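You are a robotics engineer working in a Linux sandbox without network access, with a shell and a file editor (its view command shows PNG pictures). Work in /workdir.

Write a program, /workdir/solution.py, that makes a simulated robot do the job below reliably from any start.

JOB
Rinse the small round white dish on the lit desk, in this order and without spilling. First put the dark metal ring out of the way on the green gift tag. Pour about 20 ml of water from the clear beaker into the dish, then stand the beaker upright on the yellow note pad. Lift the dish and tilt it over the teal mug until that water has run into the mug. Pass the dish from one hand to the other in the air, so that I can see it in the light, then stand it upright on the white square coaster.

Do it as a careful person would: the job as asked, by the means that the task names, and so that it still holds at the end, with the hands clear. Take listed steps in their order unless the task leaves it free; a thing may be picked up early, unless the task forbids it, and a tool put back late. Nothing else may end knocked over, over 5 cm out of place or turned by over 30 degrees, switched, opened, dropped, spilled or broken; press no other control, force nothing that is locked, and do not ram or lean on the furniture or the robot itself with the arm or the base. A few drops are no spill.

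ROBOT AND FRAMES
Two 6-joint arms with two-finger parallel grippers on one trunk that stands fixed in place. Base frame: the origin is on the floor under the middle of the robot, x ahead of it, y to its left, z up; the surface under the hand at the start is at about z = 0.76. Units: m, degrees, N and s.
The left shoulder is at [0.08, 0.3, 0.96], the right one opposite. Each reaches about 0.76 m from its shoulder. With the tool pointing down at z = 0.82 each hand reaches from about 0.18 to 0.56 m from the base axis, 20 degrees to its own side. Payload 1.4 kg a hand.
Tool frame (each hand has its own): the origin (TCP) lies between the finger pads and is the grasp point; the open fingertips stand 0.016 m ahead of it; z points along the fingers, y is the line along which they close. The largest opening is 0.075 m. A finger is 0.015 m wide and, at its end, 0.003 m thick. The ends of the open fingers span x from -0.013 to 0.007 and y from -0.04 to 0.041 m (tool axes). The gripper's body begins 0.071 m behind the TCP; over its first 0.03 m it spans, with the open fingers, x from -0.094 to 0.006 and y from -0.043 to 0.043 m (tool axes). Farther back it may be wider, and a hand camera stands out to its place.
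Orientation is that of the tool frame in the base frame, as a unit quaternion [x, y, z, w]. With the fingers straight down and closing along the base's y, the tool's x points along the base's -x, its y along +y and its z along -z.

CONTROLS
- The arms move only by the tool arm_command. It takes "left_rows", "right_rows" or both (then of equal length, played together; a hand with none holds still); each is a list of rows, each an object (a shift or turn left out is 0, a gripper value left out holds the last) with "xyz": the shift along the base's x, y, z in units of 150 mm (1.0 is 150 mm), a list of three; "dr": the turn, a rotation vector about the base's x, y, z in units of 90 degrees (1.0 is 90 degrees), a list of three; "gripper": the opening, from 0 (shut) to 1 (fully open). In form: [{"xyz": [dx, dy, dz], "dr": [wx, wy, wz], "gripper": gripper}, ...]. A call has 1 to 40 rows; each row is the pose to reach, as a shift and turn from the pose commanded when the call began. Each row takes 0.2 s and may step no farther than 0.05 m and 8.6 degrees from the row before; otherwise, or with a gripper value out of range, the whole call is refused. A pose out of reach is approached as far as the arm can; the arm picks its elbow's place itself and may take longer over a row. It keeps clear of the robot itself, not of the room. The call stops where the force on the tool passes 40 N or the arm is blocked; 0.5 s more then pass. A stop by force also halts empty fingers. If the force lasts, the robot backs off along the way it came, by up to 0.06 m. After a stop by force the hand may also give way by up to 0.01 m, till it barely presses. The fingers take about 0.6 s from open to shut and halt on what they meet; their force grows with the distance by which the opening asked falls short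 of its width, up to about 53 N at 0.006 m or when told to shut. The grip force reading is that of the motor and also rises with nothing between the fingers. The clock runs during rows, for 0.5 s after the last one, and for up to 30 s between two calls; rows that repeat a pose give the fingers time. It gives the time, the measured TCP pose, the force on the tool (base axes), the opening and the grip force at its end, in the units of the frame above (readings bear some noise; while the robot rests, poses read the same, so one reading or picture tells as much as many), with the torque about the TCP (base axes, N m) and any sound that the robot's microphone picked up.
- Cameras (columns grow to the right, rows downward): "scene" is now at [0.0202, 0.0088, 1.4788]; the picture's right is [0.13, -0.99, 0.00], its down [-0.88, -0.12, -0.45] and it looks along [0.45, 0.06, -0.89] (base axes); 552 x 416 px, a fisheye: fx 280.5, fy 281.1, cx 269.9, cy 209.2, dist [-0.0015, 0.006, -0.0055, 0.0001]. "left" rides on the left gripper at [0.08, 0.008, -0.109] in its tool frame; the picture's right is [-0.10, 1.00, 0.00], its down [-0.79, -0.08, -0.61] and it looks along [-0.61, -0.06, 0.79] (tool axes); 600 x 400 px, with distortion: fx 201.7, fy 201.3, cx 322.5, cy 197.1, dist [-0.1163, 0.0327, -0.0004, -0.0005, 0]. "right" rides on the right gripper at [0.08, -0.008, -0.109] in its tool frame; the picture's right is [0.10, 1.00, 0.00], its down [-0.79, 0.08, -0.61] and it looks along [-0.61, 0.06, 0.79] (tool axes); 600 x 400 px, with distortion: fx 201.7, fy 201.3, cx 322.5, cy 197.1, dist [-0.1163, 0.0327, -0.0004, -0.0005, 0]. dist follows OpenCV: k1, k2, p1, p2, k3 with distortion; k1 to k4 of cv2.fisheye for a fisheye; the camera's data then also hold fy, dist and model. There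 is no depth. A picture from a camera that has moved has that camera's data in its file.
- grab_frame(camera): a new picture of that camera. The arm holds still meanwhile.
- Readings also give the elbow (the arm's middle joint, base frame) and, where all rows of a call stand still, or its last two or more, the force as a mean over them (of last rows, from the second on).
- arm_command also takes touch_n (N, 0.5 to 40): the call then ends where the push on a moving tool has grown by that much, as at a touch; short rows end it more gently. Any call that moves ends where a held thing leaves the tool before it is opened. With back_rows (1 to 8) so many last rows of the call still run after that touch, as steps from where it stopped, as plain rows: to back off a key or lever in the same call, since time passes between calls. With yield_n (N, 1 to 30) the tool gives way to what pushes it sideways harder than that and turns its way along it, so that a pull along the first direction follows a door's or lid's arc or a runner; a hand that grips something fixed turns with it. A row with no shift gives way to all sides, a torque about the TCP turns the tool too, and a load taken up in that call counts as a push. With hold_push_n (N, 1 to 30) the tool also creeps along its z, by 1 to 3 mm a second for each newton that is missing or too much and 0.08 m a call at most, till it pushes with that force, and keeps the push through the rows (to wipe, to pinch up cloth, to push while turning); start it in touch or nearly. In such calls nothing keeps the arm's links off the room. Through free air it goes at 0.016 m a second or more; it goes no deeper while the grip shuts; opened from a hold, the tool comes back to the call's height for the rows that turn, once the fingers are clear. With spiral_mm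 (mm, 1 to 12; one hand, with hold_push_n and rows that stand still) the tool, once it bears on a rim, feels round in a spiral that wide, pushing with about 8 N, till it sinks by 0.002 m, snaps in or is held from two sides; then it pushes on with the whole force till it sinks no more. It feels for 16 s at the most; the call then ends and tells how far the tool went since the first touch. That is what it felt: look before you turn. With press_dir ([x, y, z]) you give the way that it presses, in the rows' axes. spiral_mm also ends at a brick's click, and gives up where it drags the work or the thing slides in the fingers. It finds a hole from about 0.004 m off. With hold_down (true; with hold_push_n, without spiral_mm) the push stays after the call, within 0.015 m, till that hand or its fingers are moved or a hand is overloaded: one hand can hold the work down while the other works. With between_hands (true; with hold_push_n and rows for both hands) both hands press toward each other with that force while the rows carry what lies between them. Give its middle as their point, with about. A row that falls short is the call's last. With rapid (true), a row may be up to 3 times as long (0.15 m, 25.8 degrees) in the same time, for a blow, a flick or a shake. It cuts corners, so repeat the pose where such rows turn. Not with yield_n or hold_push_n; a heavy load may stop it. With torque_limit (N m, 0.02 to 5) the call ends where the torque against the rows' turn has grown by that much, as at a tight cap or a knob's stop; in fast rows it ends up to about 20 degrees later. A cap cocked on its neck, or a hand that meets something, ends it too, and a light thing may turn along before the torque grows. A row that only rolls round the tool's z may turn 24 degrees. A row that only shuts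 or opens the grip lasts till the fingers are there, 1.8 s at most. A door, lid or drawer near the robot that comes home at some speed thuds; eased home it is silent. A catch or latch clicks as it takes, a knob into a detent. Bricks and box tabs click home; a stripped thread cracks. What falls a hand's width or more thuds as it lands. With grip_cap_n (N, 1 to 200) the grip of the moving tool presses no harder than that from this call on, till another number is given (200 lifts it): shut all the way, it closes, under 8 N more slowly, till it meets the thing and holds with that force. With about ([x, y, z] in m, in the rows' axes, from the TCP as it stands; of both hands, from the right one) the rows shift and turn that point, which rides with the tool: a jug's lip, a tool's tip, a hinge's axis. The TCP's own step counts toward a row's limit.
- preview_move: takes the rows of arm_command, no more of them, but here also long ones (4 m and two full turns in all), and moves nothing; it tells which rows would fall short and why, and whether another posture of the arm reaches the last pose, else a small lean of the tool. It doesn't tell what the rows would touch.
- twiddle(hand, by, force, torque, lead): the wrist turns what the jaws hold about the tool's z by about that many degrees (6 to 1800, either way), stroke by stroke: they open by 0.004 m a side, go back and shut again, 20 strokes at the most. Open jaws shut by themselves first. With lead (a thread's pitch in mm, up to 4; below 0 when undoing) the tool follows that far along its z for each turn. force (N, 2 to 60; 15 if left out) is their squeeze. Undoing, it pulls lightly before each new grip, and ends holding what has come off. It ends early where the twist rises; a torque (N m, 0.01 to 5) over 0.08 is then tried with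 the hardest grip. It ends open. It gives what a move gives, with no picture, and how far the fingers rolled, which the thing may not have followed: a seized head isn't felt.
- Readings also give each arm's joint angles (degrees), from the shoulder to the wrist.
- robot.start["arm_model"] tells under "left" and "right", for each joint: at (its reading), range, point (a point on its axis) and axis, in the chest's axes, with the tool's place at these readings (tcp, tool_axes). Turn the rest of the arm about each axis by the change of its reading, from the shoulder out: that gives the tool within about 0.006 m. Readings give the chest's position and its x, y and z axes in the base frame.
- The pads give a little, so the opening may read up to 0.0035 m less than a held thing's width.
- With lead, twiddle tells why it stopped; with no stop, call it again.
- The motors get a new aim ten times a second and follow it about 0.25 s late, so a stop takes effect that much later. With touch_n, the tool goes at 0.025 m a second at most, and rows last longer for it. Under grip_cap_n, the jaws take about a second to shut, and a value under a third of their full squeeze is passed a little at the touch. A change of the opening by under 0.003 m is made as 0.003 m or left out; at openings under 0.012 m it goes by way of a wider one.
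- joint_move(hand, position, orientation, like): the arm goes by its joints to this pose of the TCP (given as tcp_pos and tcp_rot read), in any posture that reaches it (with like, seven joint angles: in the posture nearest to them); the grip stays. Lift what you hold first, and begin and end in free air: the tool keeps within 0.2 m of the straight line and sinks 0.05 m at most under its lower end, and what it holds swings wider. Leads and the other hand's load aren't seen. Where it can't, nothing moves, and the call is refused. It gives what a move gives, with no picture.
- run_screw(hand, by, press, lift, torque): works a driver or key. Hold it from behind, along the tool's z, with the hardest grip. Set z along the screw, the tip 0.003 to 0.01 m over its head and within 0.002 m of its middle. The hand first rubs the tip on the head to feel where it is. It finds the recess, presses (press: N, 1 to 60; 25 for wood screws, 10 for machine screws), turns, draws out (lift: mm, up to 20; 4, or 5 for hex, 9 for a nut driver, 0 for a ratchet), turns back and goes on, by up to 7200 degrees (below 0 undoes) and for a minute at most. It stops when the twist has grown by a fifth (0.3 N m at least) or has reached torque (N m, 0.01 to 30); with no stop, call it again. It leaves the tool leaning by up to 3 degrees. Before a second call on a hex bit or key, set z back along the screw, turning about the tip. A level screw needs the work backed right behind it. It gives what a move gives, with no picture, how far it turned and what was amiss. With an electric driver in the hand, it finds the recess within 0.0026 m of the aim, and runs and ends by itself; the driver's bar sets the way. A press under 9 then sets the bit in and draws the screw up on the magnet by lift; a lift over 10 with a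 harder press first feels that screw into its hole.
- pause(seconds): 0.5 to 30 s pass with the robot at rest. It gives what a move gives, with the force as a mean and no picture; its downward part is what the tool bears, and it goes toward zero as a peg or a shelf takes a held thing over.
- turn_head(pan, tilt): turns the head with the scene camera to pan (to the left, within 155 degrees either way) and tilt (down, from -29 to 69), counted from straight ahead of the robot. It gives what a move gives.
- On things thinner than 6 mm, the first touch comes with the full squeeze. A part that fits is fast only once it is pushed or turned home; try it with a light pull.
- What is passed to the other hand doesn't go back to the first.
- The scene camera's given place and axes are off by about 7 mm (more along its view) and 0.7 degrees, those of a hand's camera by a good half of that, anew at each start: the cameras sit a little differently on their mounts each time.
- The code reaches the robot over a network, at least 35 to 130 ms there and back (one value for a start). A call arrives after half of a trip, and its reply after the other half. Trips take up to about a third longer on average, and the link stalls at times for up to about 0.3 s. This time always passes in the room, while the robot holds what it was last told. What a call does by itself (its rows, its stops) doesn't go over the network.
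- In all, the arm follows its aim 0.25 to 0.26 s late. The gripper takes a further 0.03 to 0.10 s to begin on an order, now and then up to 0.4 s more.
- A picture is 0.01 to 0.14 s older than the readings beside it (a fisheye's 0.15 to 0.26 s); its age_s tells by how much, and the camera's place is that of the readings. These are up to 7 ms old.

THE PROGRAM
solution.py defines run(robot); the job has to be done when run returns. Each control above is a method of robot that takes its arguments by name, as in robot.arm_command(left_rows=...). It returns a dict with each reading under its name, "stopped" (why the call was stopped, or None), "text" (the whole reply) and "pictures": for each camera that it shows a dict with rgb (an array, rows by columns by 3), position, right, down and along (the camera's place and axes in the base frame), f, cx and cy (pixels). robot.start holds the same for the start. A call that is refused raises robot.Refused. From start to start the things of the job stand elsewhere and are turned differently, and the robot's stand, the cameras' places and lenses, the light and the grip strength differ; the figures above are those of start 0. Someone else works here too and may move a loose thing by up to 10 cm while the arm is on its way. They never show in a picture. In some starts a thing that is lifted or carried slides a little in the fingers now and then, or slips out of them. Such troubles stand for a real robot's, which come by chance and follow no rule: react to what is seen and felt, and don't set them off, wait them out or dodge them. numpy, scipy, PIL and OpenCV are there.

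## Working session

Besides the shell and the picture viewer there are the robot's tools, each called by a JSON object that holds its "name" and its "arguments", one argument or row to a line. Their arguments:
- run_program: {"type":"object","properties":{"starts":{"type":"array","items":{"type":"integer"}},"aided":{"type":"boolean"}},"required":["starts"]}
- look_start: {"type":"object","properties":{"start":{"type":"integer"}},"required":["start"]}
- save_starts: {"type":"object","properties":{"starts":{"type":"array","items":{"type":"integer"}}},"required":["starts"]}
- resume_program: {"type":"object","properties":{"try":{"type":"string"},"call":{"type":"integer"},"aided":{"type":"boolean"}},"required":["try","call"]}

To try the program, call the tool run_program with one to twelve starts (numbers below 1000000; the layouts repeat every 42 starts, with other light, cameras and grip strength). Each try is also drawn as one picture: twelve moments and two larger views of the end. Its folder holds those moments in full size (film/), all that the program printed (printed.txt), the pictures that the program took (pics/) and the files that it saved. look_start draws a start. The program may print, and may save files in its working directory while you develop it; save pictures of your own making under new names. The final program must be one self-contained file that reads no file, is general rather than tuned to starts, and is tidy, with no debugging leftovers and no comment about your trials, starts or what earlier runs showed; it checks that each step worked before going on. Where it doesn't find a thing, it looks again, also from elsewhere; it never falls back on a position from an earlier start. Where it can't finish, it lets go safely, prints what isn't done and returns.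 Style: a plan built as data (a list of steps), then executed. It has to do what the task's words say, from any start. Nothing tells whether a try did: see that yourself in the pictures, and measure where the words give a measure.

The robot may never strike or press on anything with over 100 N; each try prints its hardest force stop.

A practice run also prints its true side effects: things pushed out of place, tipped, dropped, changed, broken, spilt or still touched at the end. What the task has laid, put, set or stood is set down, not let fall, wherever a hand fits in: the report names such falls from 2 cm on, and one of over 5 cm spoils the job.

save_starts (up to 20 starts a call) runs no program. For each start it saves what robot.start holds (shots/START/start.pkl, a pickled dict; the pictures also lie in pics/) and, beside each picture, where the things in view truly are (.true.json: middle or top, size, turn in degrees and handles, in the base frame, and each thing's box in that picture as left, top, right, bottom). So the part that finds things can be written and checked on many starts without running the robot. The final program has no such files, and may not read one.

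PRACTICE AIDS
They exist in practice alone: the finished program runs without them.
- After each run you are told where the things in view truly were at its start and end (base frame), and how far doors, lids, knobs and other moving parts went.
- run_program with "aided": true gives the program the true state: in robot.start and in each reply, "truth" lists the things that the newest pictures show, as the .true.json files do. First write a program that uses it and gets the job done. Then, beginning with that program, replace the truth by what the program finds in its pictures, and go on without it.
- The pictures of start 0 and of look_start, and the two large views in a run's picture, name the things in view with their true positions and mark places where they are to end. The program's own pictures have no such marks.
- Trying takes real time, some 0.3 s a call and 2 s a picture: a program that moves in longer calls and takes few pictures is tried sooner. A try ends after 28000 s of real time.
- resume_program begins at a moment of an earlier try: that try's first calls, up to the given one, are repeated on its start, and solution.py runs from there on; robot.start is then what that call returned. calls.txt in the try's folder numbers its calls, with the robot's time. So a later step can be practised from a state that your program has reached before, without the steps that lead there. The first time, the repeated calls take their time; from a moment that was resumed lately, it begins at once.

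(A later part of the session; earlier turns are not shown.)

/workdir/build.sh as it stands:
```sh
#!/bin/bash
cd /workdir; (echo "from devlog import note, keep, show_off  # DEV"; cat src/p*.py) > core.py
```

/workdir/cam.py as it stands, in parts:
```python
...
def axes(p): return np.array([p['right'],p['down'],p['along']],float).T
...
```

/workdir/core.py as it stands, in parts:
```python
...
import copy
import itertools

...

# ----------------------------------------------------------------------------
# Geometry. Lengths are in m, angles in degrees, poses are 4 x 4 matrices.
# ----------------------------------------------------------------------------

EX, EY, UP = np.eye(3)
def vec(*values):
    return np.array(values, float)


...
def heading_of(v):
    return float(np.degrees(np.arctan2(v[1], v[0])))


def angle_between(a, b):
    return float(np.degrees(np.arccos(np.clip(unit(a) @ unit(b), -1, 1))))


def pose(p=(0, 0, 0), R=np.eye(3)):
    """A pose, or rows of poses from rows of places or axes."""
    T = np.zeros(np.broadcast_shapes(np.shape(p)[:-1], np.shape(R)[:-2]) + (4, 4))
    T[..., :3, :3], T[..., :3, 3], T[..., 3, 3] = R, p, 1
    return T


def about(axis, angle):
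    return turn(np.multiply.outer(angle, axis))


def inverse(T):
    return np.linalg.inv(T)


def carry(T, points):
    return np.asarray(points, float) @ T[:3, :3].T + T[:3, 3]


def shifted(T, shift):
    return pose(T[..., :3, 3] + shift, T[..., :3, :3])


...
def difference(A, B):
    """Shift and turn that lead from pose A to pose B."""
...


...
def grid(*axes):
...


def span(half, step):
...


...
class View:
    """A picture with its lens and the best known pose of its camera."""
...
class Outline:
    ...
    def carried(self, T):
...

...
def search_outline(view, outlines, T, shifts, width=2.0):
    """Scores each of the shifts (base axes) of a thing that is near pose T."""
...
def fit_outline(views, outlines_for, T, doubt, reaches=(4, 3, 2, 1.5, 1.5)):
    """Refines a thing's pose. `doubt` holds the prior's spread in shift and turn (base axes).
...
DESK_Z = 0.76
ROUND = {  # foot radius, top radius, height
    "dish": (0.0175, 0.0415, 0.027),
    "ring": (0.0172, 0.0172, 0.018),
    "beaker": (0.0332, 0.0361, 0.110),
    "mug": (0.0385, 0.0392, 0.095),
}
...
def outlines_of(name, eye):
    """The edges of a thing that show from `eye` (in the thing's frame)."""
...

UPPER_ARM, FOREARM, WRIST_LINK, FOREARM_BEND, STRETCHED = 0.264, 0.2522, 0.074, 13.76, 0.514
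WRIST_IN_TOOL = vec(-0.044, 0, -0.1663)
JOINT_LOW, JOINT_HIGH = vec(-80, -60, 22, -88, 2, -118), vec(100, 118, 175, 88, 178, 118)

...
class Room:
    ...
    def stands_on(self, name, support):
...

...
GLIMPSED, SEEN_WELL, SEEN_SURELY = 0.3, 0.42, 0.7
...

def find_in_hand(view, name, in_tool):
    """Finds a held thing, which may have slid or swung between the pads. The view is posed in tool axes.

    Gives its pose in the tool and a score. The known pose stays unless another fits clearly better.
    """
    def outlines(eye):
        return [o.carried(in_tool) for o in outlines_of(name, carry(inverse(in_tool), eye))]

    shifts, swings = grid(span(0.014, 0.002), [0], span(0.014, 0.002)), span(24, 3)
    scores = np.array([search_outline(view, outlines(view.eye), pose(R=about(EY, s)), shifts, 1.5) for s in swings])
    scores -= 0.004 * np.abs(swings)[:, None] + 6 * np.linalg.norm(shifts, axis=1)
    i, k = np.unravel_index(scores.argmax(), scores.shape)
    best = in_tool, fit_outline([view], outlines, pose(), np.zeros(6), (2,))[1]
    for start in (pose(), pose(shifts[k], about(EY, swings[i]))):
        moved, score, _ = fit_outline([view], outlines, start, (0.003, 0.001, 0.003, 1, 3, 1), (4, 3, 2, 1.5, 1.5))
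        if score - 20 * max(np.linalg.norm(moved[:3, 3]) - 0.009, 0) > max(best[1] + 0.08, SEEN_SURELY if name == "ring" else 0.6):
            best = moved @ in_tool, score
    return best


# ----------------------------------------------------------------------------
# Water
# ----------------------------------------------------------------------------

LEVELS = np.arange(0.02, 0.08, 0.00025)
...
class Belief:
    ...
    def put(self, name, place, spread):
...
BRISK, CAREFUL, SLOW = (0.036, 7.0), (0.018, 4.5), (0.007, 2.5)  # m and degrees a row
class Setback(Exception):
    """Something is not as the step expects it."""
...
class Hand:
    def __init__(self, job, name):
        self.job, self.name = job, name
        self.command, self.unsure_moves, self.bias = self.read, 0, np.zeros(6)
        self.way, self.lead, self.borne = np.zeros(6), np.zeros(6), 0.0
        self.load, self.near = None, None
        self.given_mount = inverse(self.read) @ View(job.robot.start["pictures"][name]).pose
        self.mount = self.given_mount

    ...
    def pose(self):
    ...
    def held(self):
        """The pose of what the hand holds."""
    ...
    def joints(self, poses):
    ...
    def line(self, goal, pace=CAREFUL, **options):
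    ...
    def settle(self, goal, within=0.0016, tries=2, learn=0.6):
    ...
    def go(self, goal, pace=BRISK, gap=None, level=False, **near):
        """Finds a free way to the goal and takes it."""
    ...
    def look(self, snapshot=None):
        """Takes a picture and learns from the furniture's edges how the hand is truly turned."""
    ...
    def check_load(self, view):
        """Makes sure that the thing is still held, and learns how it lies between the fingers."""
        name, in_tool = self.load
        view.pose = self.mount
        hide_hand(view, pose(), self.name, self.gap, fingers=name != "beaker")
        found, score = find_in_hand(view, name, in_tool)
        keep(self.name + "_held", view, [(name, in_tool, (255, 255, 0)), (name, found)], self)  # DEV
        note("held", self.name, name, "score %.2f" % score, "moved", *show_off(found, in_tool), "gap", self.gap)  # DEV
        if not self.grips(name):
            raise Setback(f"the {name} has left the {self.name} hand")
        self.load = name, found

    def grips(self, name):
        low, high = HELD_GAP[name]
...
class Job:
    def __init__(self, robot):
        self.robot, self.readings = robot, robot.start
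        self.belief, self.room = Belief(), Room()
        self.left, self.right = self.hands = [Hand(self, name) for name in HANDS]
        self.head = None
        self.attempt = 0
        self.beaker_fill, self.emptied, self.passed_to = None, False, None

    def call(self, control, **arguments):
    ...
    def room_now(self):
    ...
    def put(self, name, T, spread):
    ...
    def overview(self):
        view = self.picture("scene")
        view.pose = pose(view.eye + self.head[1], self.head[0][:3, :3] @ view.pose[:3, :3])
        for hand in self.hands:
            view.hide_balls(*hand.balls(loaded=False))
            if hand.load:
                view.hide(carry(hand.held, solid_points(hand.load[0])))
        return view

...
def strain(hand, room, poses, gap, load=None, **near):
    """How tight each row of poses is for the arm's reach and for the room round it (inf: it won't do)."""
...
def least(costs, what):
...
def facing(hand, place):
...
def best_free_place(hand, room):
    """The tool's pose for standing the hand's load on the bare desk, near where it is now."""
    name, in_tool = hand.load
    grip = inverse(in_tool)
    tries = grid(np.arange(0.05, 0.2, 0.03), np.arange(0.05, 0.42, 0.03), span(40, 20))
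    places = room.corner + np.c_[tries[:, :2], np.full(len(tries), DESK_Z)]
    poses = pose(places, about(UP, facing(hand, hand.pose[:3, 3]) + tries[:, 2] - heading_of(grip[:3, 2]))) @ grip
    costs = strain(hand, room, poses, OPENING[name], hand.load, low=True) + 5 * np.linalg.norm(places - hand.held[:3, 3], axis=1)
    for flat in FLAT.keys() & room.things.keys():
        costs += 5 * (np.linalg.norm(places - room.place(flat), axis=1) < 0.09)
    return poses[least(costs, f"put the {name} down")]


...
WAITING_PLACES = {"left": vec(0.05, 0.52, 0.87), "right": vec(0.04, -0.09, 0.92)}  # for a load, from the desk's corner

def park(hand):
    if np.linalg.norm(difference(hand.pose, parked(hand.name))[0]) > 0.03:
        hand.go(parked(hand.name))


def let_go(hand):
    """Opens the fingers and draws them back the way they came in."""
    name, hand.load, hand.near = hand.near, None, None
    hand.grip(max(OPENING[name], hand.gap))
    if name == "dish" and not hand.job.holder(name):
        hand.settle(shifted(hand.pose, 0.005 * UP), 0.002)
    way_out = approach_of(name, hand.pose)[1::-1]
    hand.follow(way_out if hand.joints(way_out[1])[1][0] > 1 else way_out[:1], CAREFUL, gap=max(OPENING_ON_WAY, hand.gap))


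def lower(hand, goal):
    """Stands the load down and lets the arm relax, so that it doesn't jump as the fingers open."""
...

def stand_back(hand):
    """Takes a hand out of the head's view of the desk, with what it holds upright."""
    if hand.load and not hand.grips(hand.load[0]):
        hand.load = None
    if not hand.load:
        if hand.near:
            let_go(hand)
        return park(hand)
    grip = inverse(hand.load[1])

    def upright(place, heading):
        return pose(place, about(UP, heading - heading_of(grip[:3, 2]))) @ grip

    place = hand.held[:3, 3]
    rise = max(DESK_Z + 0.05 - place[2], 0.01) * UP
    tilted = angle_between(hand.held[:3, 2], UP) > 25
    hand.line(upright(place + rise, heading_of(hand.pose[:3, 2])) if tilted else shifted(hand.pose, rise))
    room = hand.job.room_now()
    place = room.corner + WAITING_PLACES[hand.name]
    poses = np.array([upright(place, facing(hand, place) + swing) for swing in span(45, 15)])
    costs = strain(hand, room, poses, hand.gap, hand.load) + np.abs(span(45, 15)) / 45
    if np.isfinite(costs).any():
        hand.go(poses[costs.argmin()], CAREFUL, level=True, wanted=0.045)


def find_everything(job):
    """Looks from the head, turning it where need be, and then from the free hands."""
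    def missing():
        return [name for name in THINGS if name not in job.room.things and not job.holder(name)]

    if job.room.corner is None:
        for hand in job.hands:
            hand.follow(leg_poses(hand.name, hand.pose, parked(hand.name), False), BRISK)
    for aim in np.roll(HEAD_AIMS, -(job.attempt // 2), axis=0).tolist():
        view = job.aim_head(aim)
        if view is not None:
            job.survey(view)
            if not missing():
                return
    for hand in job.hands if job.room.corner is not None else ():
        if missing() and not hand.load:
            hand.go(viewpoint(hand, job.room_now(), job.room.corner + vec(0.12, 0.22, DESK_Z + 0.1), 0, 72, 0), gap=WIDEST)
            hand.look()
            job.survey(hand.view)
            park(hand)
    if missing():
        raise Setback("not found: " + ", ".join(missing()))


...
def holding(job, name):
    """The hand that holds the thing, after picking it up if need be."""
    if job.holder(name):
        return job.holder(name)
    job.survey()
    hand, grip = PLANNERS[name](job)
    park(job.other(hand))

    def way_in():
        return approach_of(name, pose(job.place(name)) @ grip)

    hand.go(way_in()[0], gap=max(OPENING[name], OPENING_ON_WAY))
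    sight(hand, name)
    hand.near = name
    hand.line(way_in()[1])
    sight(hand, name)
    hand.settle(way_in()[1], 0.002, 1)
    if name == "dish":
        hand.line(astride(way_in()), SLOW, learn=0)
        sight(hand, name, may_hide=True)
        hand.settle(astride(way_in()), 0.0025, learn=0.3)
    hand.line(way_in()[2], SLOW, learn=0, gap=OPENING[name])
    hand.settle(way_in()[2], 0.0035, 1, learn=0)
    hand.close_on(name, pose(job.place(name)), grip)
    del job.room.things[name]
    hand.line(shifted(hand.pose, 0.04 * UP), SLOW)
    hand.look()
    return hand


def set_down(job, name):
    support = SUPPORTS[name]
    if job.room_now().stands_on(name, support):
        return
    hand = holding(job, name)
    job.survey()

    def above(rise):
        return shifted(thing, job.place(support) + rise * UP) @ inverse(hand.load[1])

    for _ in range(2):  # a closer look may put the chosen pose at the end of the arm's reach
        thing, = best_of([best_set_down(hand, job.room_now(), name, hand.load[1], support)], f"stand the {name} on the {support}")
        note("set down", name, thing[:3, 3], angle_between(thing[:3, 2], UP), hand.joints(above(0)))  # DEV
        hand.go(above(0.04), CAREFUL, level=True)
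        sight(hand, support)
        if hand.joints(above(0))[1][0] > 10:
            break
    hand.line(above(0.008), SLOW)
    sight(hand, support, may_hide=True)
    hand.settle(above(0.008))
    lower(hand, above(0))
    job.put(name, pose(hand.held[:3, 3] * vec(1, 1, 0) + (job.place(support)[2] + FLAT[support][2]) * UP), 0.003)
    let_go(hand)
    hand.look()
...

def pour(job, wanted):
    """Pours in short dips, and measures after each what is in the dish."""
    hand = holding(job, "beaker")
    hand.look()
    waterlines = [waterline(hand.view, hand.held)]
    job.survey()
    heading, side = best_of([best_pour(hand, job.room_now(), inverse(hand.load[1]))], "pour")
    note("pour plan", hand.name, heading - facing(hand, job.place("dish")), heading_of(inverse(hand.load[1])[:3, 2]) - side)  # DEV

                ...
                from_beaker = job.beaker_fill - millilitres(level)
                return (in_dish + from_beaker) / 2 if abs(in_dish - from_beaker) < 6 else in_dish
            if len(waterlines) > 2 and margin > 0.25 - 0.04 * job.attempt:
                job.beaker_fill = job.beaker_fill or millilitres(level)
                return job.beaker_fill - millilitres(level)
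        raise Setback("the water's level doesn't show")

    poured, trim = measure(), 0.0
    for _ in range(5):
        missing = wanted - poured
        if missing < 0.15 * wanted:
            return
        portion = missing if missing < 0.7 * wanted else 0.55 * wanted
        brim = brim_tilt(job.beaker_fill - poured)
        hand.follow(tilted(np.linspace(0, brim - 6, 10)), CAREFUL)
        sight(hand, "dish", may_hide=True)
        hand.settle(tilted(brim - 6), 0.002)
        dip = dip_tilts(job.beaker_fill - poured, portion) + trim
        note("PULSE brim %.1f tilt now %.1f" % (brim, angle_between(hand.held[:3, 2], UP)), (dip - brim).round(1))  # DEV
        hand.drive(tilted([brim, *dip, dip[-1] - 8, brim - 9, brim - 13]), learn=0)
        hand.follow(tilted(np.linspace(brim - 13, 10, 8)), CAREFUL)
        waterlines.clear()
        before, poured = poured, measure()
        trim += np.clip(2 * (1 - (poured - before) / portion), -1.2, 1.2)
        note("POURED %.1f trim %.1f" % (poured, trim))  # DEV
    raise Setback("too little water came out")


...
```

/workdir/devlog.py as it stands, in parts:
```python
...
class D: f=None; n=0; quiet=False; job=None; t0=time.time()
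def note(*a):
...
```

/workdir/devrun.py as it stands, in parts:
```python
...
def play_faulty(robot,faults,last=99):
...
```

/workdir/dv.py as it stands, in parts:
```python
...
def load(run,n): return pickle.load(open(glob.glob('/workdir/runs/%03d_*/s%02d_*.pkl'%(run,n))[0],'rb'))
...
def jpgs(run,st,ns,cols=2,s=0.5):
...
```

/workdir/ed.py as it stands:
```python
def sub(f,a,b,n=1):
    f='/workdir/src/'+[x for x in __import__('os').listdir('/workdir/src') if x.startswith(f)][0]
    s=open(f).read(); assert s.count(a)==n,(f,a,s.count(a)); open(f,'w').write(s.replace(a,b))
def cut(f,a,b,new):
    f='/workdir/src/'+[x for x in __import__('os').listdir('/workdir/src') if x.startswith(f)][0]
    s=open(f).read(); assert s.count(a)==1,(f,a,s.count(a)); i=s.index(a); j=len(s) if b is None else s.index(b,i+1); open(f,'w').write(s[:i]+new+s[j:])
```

```bash
cd /workdir && python - <<'P'
from ed import *
cut('p5','def find_in_hand','\n\n# ----------------------------------------------------------------------------\n# Water','''def find_in_hand(view, name, in_tool):
    """Finds a held thing, which may have slid or swung between the pads. The view is posed in tool axes.

    Gives its pose in the tool and a score. The known pose stays unless another fits clearly better.
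    """
    def outlines(eye):
        return [o.carried(guess) for o in outlines_of(name, carry(inverse(guess), eye))]

    shifts, swings = grid(span(0.014, 0.002), [0], span(0.014, 0.002)), span(24, 3)
    guess, enough = in_tool, SEEN_SURELY if name == "ring" else 0.6
    best = in_tool, fit_outline([view], outlines, pose(), np.zeros(6), (2,))[1]
    for drop in np.arange(0, 0.5 * ROUND[name][2], 0.016):
        guess = in_tool @ pose(-drop * UP)
        scores = np.array([search_outline(view, outlines(view.eye), pose(R=about(EY, s)), shifts, 1.5) for s in swings])
        scores -= 0.004 * np.abs(swings)[:, None] + 6 * np.linalg.norm(shifts, axis=1)
        i, k = np.unravel_index(scores.argmax(), scores.shape)
        for start in (pose(), pose(shifts[k], about(EY, swings[i]))):
            moved, score, _ = fit_outline([view], outlines, start, (0.003, 0.001, 0.003, 1, 3, 1), (4, 3, 2, 1.5, 1.5))
            if score - 20 * max(np.linalg.norm(moved[:3, 3]) - 0.009, 0) > max(best[1] + 0.08 + 0.15 * (drop > 0), enough):
                best = moved @ guess, score
        if best[1] >= SEEN_SURELY:
            break
    return best
''')
P
./build.sh; sed -n '/^def find_in_hand/,/^LEVELS/p' core.py | tail -12; cat > t33.py <<'P'
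from dv import *
import devlog,sys,time; devlog.D.quiet=True
from multiprocessing import Pool
def one(f):
    d=pickle.load(open(f,'rb')); name,T=d['items'][0]
    if name!=sys.argv[1]: return None
    v=View.__new__(View); v.__dict__.update(d['view']); v.log=np.log(v.rgb.astype(np.float32)+12)
    t=time.time(); F,s=find_in_hand(v,name,T); old=d['items'][1][1]
    sh=(inverse(T)@F)[:3,3] if 0 else carry(inverse(T),carry(F,carry(inverse(T),np.zeros(3))))-carry(inverse(T),np.zeros(3))
    return f,s,sh*1000,difference(T,F)[1],np.linalg.norm(difference(old,F)[0])*1000,time.time()-t
if __name__=='__main__':
    fs=sorted(sum([glob.glob('runs/%s_*/k*_held.pkl'%p) for p in sys.argv[2:]],[]))
    R=[r for r in Pool(os.cpu_count() if (os:=__import__('os')) else 1).map(one,fs) if r] if 0 else [r for r in Pool(4).map(one,fs) if r]
    S=np.array([r[1] for r in R]); print(len(R),'scores pct',np.percentile(S,[0,1,5,25,50]).round(2),'time',np.mean([r[5] for r in R]).round(2),np.max([r[5] for r in R]).round(2))
    for f,s,sh,r,d,t in R:
        if d>2 or s<.4: print(f[5:-4],'%.2f'%s,sh.round(1),r.round(1),'vs old %.1f'%d)
P
sed -i 's/    R=\[r for r in Pool(os.*/    R=[r for r in Pool(4).map(one,fs) if r]/' t33.py; nproc; python t33.py beaker '02[2-8]' | head -50
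```

```text
            if score - 20 * max(np.linalg.norm(moved[:3, 3]) - 0.009, 0) > max(best[1] + 0.08 + 0.15 * (drop > 0), enough):
                best = moved @ guess, score
        if best[1] >= SEEN_SURELY:
            break
    return best


# ----------------------------------------------------------------------------
# Water
# ----------------------------------------------------------------------------

LEVELS = np.arange(0.02, 0.08, 0.00025)
2
306 scores pct [0.19 0.45 0.51 0.64 0.74] time 0.5 1.05
028_start25/k026_left_held 0.19 [ 0. -0.  0.] [0. 0. 0.] vs old 0.0
028_start25/k027_left_held 0.19 [ 0. -0.  0.] [0. 0. 0.] vs old 0.0
```

```bash
cd /workdir && python t33.py beaker '029' | awk '{k=substr($1,1,11); if (c[k]++<7) print}'
```

```text
315 scores pct [0.   0.02 0.03 0.07 0.15] time 0.82 1.16
029_start45/k032_left_held 0.74 [ -4.    3.2 -32.3] [ 0.7  0.9 -1.3] vs old 33.0
029_start45/k033_left_held 0.73 [ -4.1   3.3 -32.4] [ 0.7  0.8 -1.4] vs old 33.0
029_start45/k035_left_held 0.69 [ -3.8   2.9 -32.2] [ 0.6  1.  -1.3] vs old 32.8
029_start45/k039_left_held 0.73 [ -3.9   3.1 -32.3] [ 0.7  1.  -1.3] vs old 32.9
029_start45/k043_left_held 0.65 [ -3.7   3.  -32.3] [ 0.6  1.2 -1.3] vs old 32.8
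029_start45/k047_left_held 0.13 [0. 0. 0.] [0. 0. 0.] vs old 0.0
029_start45/k049_left_held 0.63 [ -4.2   3.5 -32.4] [ 0.6  1.  -1.2] vs old 33.1
029_start50/k021_left_held 0.73 [ -3.1   2.9 -27.4] [ 0.4  0.2 -0.8] vs old 27.8
029_start50/k022_left_held 0.71 [ -3.1   3.  -27.5] [ 0.4  0.1 -0.8] vs old 27.9
029_start50/k024_left_held 0.62 [ -3.    2.9 -27.6] [ 0.4 -0.1 -0.8] vs old 28.0
029_start50/k028_left_held 0.70 [ -3.1   2.9 -27.4] [ 0.4  0.2 -0.8] vs old 27.8
029_start50/k032_left_held 0.06 [-0.  0.  0.] [0. 0. 0.] vs old 0.0
029_start50/k034_left_held 0.06 [-0.  0.  0.] [0. 0. 0.] vs old 0.0
029_start50/k039_left_held 0.05 [-0.  0.  0.] [0. 0. 0.] vs old 0.0
029_start55/k032_left_held 0.68 [ -7.3   6.3 -41.1] [ 1.   1.  -1.8] vs old 42.6
029_start55/k033_left_held 0.69 [ -6.1   5.1 -40.8] [ 1.1  1.4 -2.1] vs old 41.9
029_start55/k035_left_held 0.11 [ 0. -0.  0.] [0. 0. 0.] vs old 0.0
029_start55/k039_left_held 0.11 [ 0. -0.  0.] [0. 0. 0.] vs old 0.0
029_start55/k043_left_held 0.11 [ 0. -0.  0.] [0. 0. 0.] vs old 0.0
029_start55/k045_left_held 0.10 [ 0. -0.  0.] [0. 0. 0.] vs old 0.0
029_start55/k048_left_held 0.10 [ 0. -0.  0.] [0. 0. 0.] vs old 0.0
029_start60/k021_left_held 0.80 [ -8.3   2.  -19.3] [-0.4  1.5  0.7] vs old 21.7
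029_start60/k022_left_held 0.79 [ -8.3   2.  -19.3] [-0.4  1.6  0.7] vs old 21.8
029_start60/k024_left_held 0.63 [ -8.3   2.1 -19.3] [-0.3  1.5  0.6] vs old 21.7
029_start60/k028_left_held 0.71 [ -8.3   2.1 -19.3] [-0.3  1.2  0.6] vs old 21.7
029_start60/k032_left_held 0.85 [ -8.1   2.  -19.3] [-0.4  1.3  0.7] vs old 21.6
029_start60/k034_left_held 0.63 [ -8.2   2.1 -19.2] [-0.3  1.3  0.6] vs old 21.6
029_start60/k038_left_held 0.67 [ -8.2   2.1 -19.3] [-0.3  1.2  0.6] vs old 21.6
029_start65/k032_left_held 0.64 [ -3.5   3.7 -21.5] [ 0.4  0.3 -0.8] vs old 22.3
029_start65/k033_left_held 0.64 [ -3.5   3.7 -21.5] [ 0.4  0.3 -0.8] vs old 22.2
029_start65/k035_left_held 0.66 [ -3.5   3.8 -21.5] [ 0.4  0.5 -0.8] vs old 22.3
029_start65/k039_left_held 0.67 [ -3.5   3.7 -21.5] [ 0.5  0.6 -0.9] vs old 22.3
029_start65/k043_left_held 0.89 [ -3.5   3.8 -21.5] [ 0.3  0.5 -0.7] vs old 22.3
029_start65/k045_left_held 0.64 [ -3.5   3.8 -21.5] [ 0.4  0.5 -0.8] vs old 22.3
029_start65/k049_left_held 0.65 [ -3.5   3.7 -21.4] [ 0.4  0.6 -0.8] vs old 22.2
```

```bash
cd /workdir && grep -E "^held .*beaker|^spot .*beaker|POURED|LEVEL" runs/028_start25/log.txt; python -c "
from dv import *
jpgs(28,25,[25,26,29,33],2,0.6)"
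```

```text
spot left beaker score 0.78 off [-2.4 -3.4 -0.2] sd [0.3 0.4 0.2]
spot left beaker score 0.79 off [ 1.2 -1.3 -0.8] sd [0.2 0.3 0.1]
held left beaker score 0.19 moved [0. 0. 0.] [0. 0. 0.] gap 0.068
held left beaker score 0.19 moved [0. 0. 0.] [0. 0. 0.] gap 0.068
held left beaker score 0.62 moved [-0.9  0.1  3.3] [ 0.1 -0.8 -0.2] gap 0.068
LEVEL 52.7 margin 0.39 ml 147.9 pool 0.0
held left beaker score 0.53 moved [0. 0. 0.] [0. 0. 0.] gap 0.068
LEVEL 53.1 margin 0.47 ml 149.2 pool 0.0
held left beaker score 0.80 moved [-0.3  0.   0.2] [-0.   0.   0.1] gap 0.068
held left beaker score 0.50 moved [0. 0. 0.] [0. 0. 0.] gap 0.068
LEVEL 49.3 margin 1.03 ml 137.4 pool 11.6
POURED 11.7 trim -0.1
held left beaker score 0.82 moved [0. 0. 0.] [0. 0. 0.] gap 0.068
held left beaker score 0.51 moved [0. 0. 0.] [0. 0. 0.] gap 0.068
LEVEL 46.0 margin 0.57 ml 127.2 pool 21.1
POURED 21.6 trim -0.5
held left beaker score 0.81 moved [0. 0. 0.] [0. 0. 0.] gap 0.068
held left beaker score 0.79 moved [0. 0. 0.] [0. 0. 0.] gap 0.068
spot left beaker score 0.78 off [-3.2 -0.8 -0.3] sd [0.4 0.2 0.1]
```

View /workdir/v/m.png

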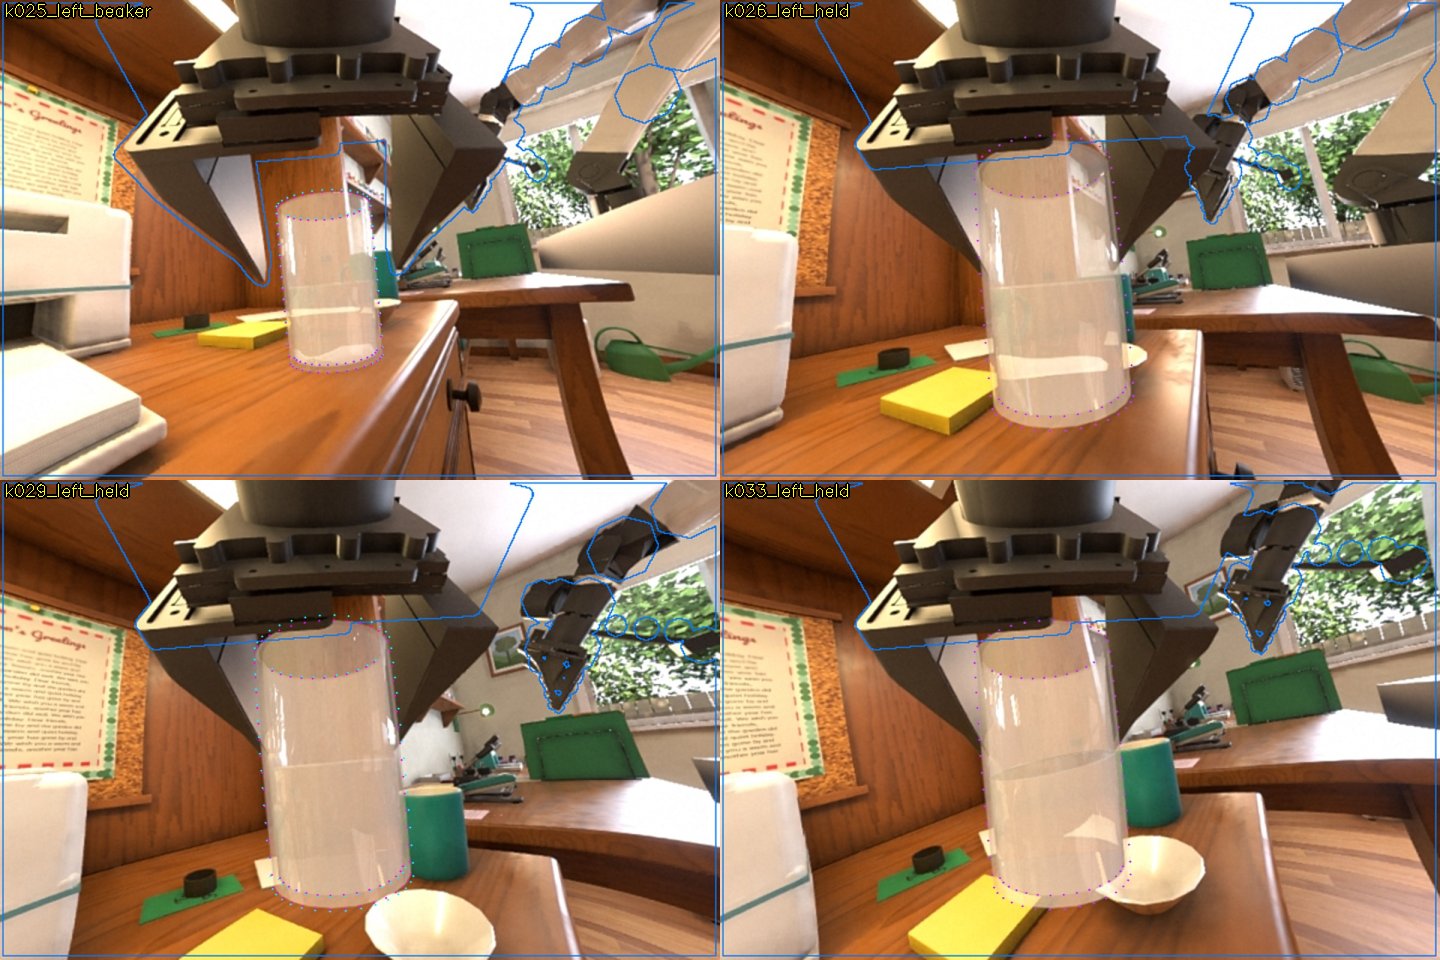

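```bash
cd /workdir && python - <<'P'
from ed import *
sub('p5','''    guess, enough = in_tool, SEEN_SURELY if name == "ring" else 0.6
''','''    guess, enough = in_tool, {"ring": SEEN_SURELY, "dish": 0.6, "beaker": SEEN_WELL}[name]
''')
sub('p4','13.76, 0.514','13.76, 0.512')
sub('p4','JOINT_LOW, JOINT_HIGH = vec(-80, -60, 22, -88, 2, -118), vec(100, 118, 175, 88, 178, 118)',
 'JOINT_LOW = vec(-80, -60, 30, -88, 2, -118)  # with a straighter elbow, friction reads as a force that stops the arm\nJOINT_HIGH = vec(100, 118, 175, 88, 178, 118)')
sub('p6','''        self.load, self.near = None, None
''','''        self.load, self.load_fit, self.near = None, 0.0, None
''')
sub('p6','''        self.load = name, found

''','''        self.load, self.load_fit = (name, found), score

''')
sub('p7','''        self.beaker_fill, self.emptied, self.passed_to = None, False, None
''','''        self.placed, self.beaker_fill, self.dips, self.emptied, self.passed_to = set(), None, 0, False, None
''')
sub('p8','''    """The tool's pose for standing the hand's load on the bare desk, near where it is now."""''','''    """A pose on the bare desk for the hand's load, near where it is now."""''')
sub('p8','''    return poses[least(costs, f"put the {name} down")]
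''','''    return poses[least(costs, f"put the {name} down")] @ in_tool
''')
cut('p9','def stand_back(hand):','def find_everything','''def upright(hand, place, heading):
    """The pose of the tool, heading this way, with its load upright at a place."""
    grip = inverse(hand.load[1])
    return pose(place, about(UP, heading - heading_of(grip[:3, 2]))) @ grip


def lift_upright(hand):
    place = hand.held[:3, 3]
    rise = max(DESK_Z + 0.05 - place[2], 0.01) * UP
    tilted = angle_between(hand.held[:3, 2], UP) > 25
    hand.line(upright(hand, place + rise, heading_of(hand.pose[:3, 2])) if tilted else shifted(hand.pose, rise))


def stand_back(hand):
    """Takes a hand out of the head's view of the desk, with what it holds upright."""
    if hand.load and not hand.grips(hand.load[0]):
        hand.load = None
    if not hand.load:
        if hand.near:
            let_go(hand)
        return park(hand)
    lift_upright(hand)
    room = hand.job.room_now()
    place = room.corner + WAITING_PLACES[hand.name]
    poses = np.array([upright(hand, place, facing(hand, place) + swing) for swing in span(45, 15)])
    costs = strain(hand, room, poses, hand.gap, hand.load) + np.abs(span(45, 15)) / 45
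    if np.isfinite(costs).any():
        hand.go(poses[costs.argmin()], CAREFUL, level=True, wanted=0.045)


def put_aside(hand):
    """Stands the load on a free place of the desk, and takes the hand away."""
    lift_upright(hand)
    thing = best_free_place(hand, hand.job.room_now())
    hand.go(shifted(thing, 0.04 * UP) @ inverse(hand.load[1]), CAREFUL, level=True)
    hand.look()
    with contextlib.suppress(Setback):  # the load may meet the desk sooner than expected
        lower(hand, thing @ inverse(hand.load[1]))
    hand.job.put(hand.load[0], pose([*hand.held[:2, 3], DESK_Z]), 0.003)
    let_go(hand)
    park(hand)


''')
sub('p9','''    del job.room.things[name]
''','''    del job.room.things[name]
    job.placed.discard(name)
''')
sub('p9','''    if job.room_now().stands_on(name, support):
        return
    hand = holding''','''    if name in job.placed and job.room_now().stands_on(name, support):
        return
    hand = holding''')
sub('p9','''        if hand.joints(above(0))[1][0] > 10:''','''        if hand.joints(above(0))[1][0] > 8:''')
sub('p9','''0.003)
    let_go(hand)
    hand.look()
    seen''','''0.003)
    job.placed.add(name)
    let_go(hand)
    hand.look()
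    seen''')
sub('p9','''def pour(job, wanted):''','''def check_beaker_grip(hand):
    """Stands the beaker down for a new grip if it has slid far, or doesn't show as it should."""
    if inverse(hand.load[1])[2, 3] > HIGHEST_GRIP or hand.load_fit < GLIMPSED and hand.job.attempt < 3:
        put_aside(hand)
        raise Setback("the beaker has slid in the fingers")


def pour(job, wanted):''')
sub('p9','''    hand.look()
    waterlines = [''','''    hand.look()
    check_beaker_grip(hand)
    waterlines = [''')
sub('p9','''    for _ in range(5):
        missing = wanted - poured
        if missing < 0.15 * wanted:
            return
''','''    while poured < 0.85 * wanted:
        if job.dips == MOST_DIPS:
            raise Setback("too little water came out")
        missing = wanted - poured
''')
sub('p9','''        hand.settle(tilted(brim - 6), 0.002)
''','''        check_beaker_grip(hand)
        hand.settle(tilted(brim - 6), 0.002)
        job.dips += 1
''')
sub('p9','''        note("POURED %.1f trim %.1f" % (poured, trim))  # DEV
    raise Setback("too little water came out")
''','''        note("POURED %.1f trim %.1f" % (poured, trim))  # DEV
''')
cut('p9','''        if hand.load:
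            goal = best_free_place''',None,'''        if hand.load:
            put_aside(hand)
''')
sub('p9','''

def park(hand):''','''HIGHEST_GRIP, MOST_DIPS = 0.082, 5


def park(hand):''')
sub('p1','import itertools','import contextlib\nimport itertools')
P
./build.sh; head -30 src/p1*.py; sed -n 1,16p src/p9*.py; tail -12 src/p9*.py;  python t33.py beaker '02[2-8]' | head -30; python t33.py beaker '029' | awk '{k=substr($1,1,11); if (c[k]++<5) print}'
```

```text
import copy
import contextlib
import itertools

import cv2
import numpy as np
from scipy.ndimage import gaussian_filter1d
from scipy.spatial.transform import Rotation

# ----------------------------------------------------------------------------
# Geometry. Lengths are in m, angles in degrees, poses are 4 x 4 matrices.
# ----------------------------------------------------------------------------

EX, EY, UP = np.eye(3)


def vec(*values):
    return np.array(values, float)


def unit(v):
    return v / np.maximum(np.linalg.norm(v, axis=-1, keepdims=True), 1e-12)


def turn(rotvec):
    return Rotation.from_rotvec(rotvec, degrees=True).as_matrix()


def rotvec_of(R):
    return Rotation.from_matrix(R).as_rotvec(degrees=True)


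# ----------------------------------------------------------------------------
# The steps
# ----------------------------------------------------------------------------

PLANNERS = {"ring": plan_ring, "beaker": plan_beaker, "dish": plan_dish}
SUPPORTS = {"ring": "tag", "beaker": "pad", "dish": "coaster"}
FIRST_LOOKS = ((0, 72, 0), (20, 50, 55), (-15, 60, -55))  # swing, pitch and roll of the hand
GAUGE_LOOKS = ((0, 0.04, 0.05), (10, 0.02, 0.02), (0, 0.02, 0.075), (-8, 0.03, 0.06))  # tilt, set-back and rise of the beaker
WAITING_PLACES = {"left": vec(0.05, 0.52, 0.87), "right": vec(0.04, -0.09, 0.92)}  # for a load, from the desk's corner
HIGHEST_GRIP, MOST_DIPS = 0.082, 5


def park(hand):
    if np.linalg.norm(difference(hand.pose, parked(hand.name))[0]) > 0.03:
        stand_back(hand)
    job.survey()
    for name in SUPPORTS:
        set_down(job, name)


def give_up(job):
    """Stands whatever is held on a free place of the desk, and takes the hands away."""
    for hand in sorted(job.hands, key=lambda hand: bool(hand.load)):
        stand_back(hand)
        if hand.load:
            put_aside(hand)
306 scores pct [0.41 0.48 0.53 0.64 0.74] time 0.47 0.98
028_start25/k026_left_held 0.53 [ 1.8 -2.  -0.5] [ 0.1 -0.5 -0.1] vs old 3.2
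028_start25/k027_left_held 0.54 [ 1.7 -2.  -0.5] [ 0.  -0.4 -0. ] vs old 3.2
315 scores pct [0.   0.02 0.05 0.48 0.6 ] time 0.8 1.03
029_start45/k032_left_held 0.74 [ -4.    3.2 -32.3] [ 0.7  0.9 -1.3] vs old 33.0
029_start45/k033_left_held 0.73 [ -4.1   3.3 -32.4] [ 0.7  0.8 -1.4] vs old 33.0
029_start45/k035_left_held 0.69 [ -3.8   2.9 -32.2] [ 0.6  1.  -1.3] vs old 32.8
029_start45/k039_left_held 0.73 [ -3.9   3.1 -32.3] [ 0.7  1.  -1.3] vs old 32.9
029_start45/k043_left_held 0.49 [ -1.6   1.4 -31.5] [ 0.5  1.5 -0.9] vs old 31.7
029_start50/k021_left_held 0.73 [ -3.1   2.9 -27.4] [ 0.4  0.2 -0.8] vs old 27.8
029_start50/k022_left_held 0.71 [ -3.1   3.  -27.5] [ 0.4  0.1 -0.8] vs old 27.9
029_start50/k024_left_held 0.62 [ -3.2   3.  -27.4] [ 0.5  0.3 -0.9] vs old 27.9
029_start50/k028_left_held 0.70 [ -3.1   2.9 -27.4] [ 0.4  0.2 -0.8] vs old 27.8
029_start50/k032_left_held 0.59 [ -2.6   2.6 -27.2] [ 0.4  0.5 -0.7] vs old 27.5
029_start55/k032_left_held 0.68 [ -7.3   6.3 -41.1] [ 1.   1.  -1.8] vs old 42.6
029_start55/k033_left_held 0.69 [ -6.1   5.1 -40.8] [ 1.1  1.4 -2.1] vs old 41.9
029_start55/k035_left_held 0.52 [ -3.3   3.3 -40.2] [ 1.2  1.6 -2.1] vs old 40.7
029_start55/k039_left_held 0.54 [ -4.3   4.  -40.5] [ 1.2  1.6 -2.1] vs old 41.2
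029_start55/k043_left_held 0.61 [ -6.4   5.6 -41. ] [ 1.   1.3 -1.8] vs old 42.2
029_start60/k021_left_held 0.80 [ -8.3   2.  -19.3] [-0.4  1.5  0.7] vs old 21.7
029_start60/k022_left_held 0.79 [ -8.3   2.  -19.3] [-0.4  1.6  0.7] vs old 21.8
029_start60/k024_left_held 0.63 [ -8.3   2.1 -19.3] [-0.3  1.5  0.6] vs old 21.7
029_start60/k028_left_held 0.71 [ -8.3   2.1 -19.3] [-0.3  1.2  0.6] vs old 21.7
029_start60/k032_left_held 0.85 [ -8.1   2.  -19.3] [-0.4  1.3  0.7] vs old 21.6
029_start65/k032_left_held 0.64 [ -3.5   3.7 -21.5] [ 0.4  0.3 -0.8] vs old 22.3
029_start65/k033_left_held 0.64 [ -3.5   3.7 -21.5] [ 0.4  0.3 -0.8] vs old 22.2
029_start65/k035_left_held 0.66 [ -3.5   3.8 -21.5] [ 0.4  0.5 -0.8] vs old 22.3
029_start65/k039_left_held 0.67 [ -3.5   3.7 -21.5] [ 0.5  0.6 -0.9] vs old 22.3
029_start65/k043_left_held 0.89 [ -3.5   3.8 -21.5] [ 0.3  0.5 -0.7] vs old 22.3
```

```bash
cd /workdir && python - <<'P'
from ed import *
sub('p1','import copy\nimport contextlib\n','import contextlib\nimport copy\n')
P
./build.sh; timeout 560 python offl.py 2>&1 | tail -32 | cut -c1-200
```

```text
 0 | ring left  pitch 46 z 0.024 head  -28 pick 0.05 put 1.79 off 10.4 head   -9 | beaker left  pitch 28 z 0.065 head   -3 pick 1.28 put 0.09 off  0.0 head   -9 2.9s
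 1 | ring left  pitch 42 z 0.023 head   12 pick 1.30 put 1.13 off  7.3 head  -17 | beaker left  pitch 28 z 0.065 head   -8 pick 1.30 put 0.07 off  0.0 head  -22 2.9s
 2 | ring right pitch 52 z 0.024 head   39 pick 0.02 put 0.19 off  0.0 head   34 | beaker left  pitch 28 z 0.065 head   -3 pick 1.28 put 0.09 off  0.0 head   -9 2.2s
 3 | ring right pitch 46 z 0.024 head   38 pick 0.03 put 0.23 off  0.0 head   37 | beaker left  pitch 28 z 0.065 head  -52 pick 1.43 put 0.09 off  0.0 head  -19 2.7s
 4 | ring left  pitch 46 z 0.024 head  -28 pick 0.05 put 1.04 off  7.3 head   -6 | beaker left  pitch 28 z 0.065 head   -3 pick 1.28 put 0.07 off  0.0 head  -18 4.1s
 5 | ring left  pitch 46 z 0.024 head    3 pick 1.17 put 0.19 off  0.0 head  -26 | beaker left  pitch 28 z 0.065 head  -50 pick 1.45 put 0.07 off  0.0 head  -25 2.9s
 6 | ring right pitch 42 z 0.023 head   29 pick 0.03 put 1.98 off 10.4 head   32 | beaker right pitch 28 z 0.065 head   42 pick 1.11 put 0.20 off  0.0 head   18 5.0s
 7 | ring left  pitch 46 z 0.024 head  -27 pick 0.07 put 0.27 off  0.0 head  -32 | beaker left  pitch 28 z 0.065 head  -50 pick 1.52 put 0.07 off  0.0 head  -23 2.9s
 8 | ring left  pitch 52 z 0.024 head  -32 pick 0.09 put 0.33 off  0.0 head  -36 | beaker left  pitch 28 z 0.065 head  -52 pick 1.43 put 0.13 off  0.0 head  -10 2.5s
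 9 | ring right pitch 46 z 0.024 head   43 pick 0.44 put 0.93 off  0.0 head   74 | beaker left  pitch 28 z 0.065 head  -53 pick 1.39 put 0.13 off  0.0 head  -10 2.8s
10 | ring left  pitch 42 z 0.023 head   27 pick 2.64 put 0.88 off  0.0 head  -28 | beaker left  pitch 28 z 0.065 head  -29 pick 1.14 put 0.07 off  0.0 head  -23 2.8s
11 | ring left  pitch 46 z 0.024 head  -28 pick 0.05 put 5.85 off 23.6 head  -24 | beaker left  pitch 28 z 0.065 head   -3 pick 1.28 put 0.09 off  0.0 head   -9 4.2s
12 | ring right pitch 46 z 0.024 head   43 pick 0.32 put 0.51 off  7.3 head   27 | beaker left  pitch 28 z 0.065 head  -60 pick 1.34 put 0.20 off  0.0 head   -9 2.8s
13 | ring left  pitch 46 z 0.024 head  -27 pick 0.07 put 0.59 off  0.0 head   -9 | beaker left  pitch 28 z 0.065 head  -50 pick 1.52 put 0.09 off  0.0 head  -11 3.4s
14 | ring right pitch 46 z 0.024 head   14 pick 0.64 put 4.80 off 16.7 head   25 | beaker left  pitch 28 z 0.065 head  -35 pick 1.13 put 0.07 off  0.0 head  -28 3.9s
15 | ring right pitch 42 z 0.023 head   19 pick 2.18 put 1.38 off  7.3 head   22 | beaker left  pitch 28 z 0.065 head  -30 pick 1.15 put 0.13 off  0.0 head   -8 4.3s
16 | ring right pitch 46 z 0.024 head    8 pick 1.90 put 0.59 off  0.0 head   63 | beaker left  pitch 28 z 0.065 head  -57 pick 1.53 put 0.10 off  1.0 head  -11 2.5s
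17 | ring right pitch 46 z 0.024 head   29 pick 0.02 put 0.24 off  0.0 head   36 | beaker left  pitch 28 z 0.065 head  -29 pick 1.13 put 0.15 off  1.0 head  -13 2.8s
18 | ring right pitch 42 z 0.023 head   39 pick 0.11 put 2.57 off 16.6 head   23 | beaker left  pitch 28 z 0.065 head  -16 pick 1.30 put 0.13 off  0.0 head   -8 5.6s
19 | ring right pitch 46 z 0.024 head   39 pick 0.17 put 0.27 off  0.0 head   34 | beaker left  pitch 28 z 0.065 head  -20 pick 1.27 put 0.13 off  0.0 head   -8 2.4s
20 | ring left  pitch 46 z 0.024 head  -28 pick 0.05 put 0.48 off  0.0 head  -25 | beaker left  pitch 28 z 0.065 head   -3 pick 1.28 put 0.09 off  0.0 head   -9 3.2s
21 | ring left  pitch 52 z 0.024 head  -28 pick 0.05 put 0.91 off  7.3 head   -4 | beaker left  pitch 28 z 0.065 head   -3 pick 1.28 put 0.09 off  0.0 head   -9 3.3s
22 | ring left  pitch 52 z 0.024 head  -33 pick 0.07 put 0.86 off  7.3 head    5 | beaker left  pitch 28 z 0.065 head  -24 pick 1.19 put 9.87 off  7.1 head   12 2.6s
23 | ring left  pitch 52 z 0.024 head   13 pick 1.33 put 0.30 off  0.0 head    0 | beaker left  pitch 28 z 0.065 head  -64 pick 1.65 put 0.07 off  0.0 head  -21 5.1s
24 | ring left  pitch 46 z 0.024 head   18 pick 3.47 put 0.80 off  7.5 head   -3 | beaker left  pitch 28 z 0.065 head  -54 pick 1.40 put 0.07 off  0.0 head  -30 2.8s
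25 | ring left  pitch 46 z 0.024 head   13 pick 1.69 put 0.51 off  0.0 head  -24 | beaker left  pitch 28 z 0.065 head  -57 pick 1.54 put 0.07 off  0.0 head  -23 3.5s
26 | ring right pitch 42 z 0.023 head   34 pick 0.07 put 1.21 off  7.3 head   41 | beaker left  pitch 28 z 0.065 head  -28 pick 1.16 put 0.13 off  0.0 head   -8 3.0s
27 | ring right pitch 46 z 0.024 head   58 pick 0.35 put 0.52 off  7.3 head   37 | beaker left  pitch 28 z 0.065 head  -53 pick 1.37 put 0.09 off  0.0 head  -18 2.6s
28 | ring left  pitch 46 z 0.024 head  -32 pick 0.11 put 0.98 off  0.0 head    9 | beaker left  pitch 28 z 0.065 head  -52 pick 1.43 put 0.13 off  0.0 head  -10 3.1s
29 | ring right pitch 46 z 0.024 head   31 pick 0.02 put 0.64 off  7.5 head   39 | beaker left  pitch 28 z 0.065 head  -21 pick 1.11 put 0.09 off  1.0 head  -12 2.4s
```

```bash
cd /workdir && cat > solution.py <<'P'
import sys; sys.path.insert(0,'/workdir')
from devrun import *
import os
def run(robot):
    g=np.random.default_rng(int.from_bytes(os.urandom(4),'big'))
    play_faulty(robot,[dict(name='ring',when=int(g.choice([1,1,2])),frac=g.uniform(.9,.97) ),
                       dict(name='beaker',when=1,frac=g.uniform(.25,.5)),
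                       dict(name='dish',when=1,frac=g.uniform(.3,.5),open=.02)])
P
```

```text
(no output)
```

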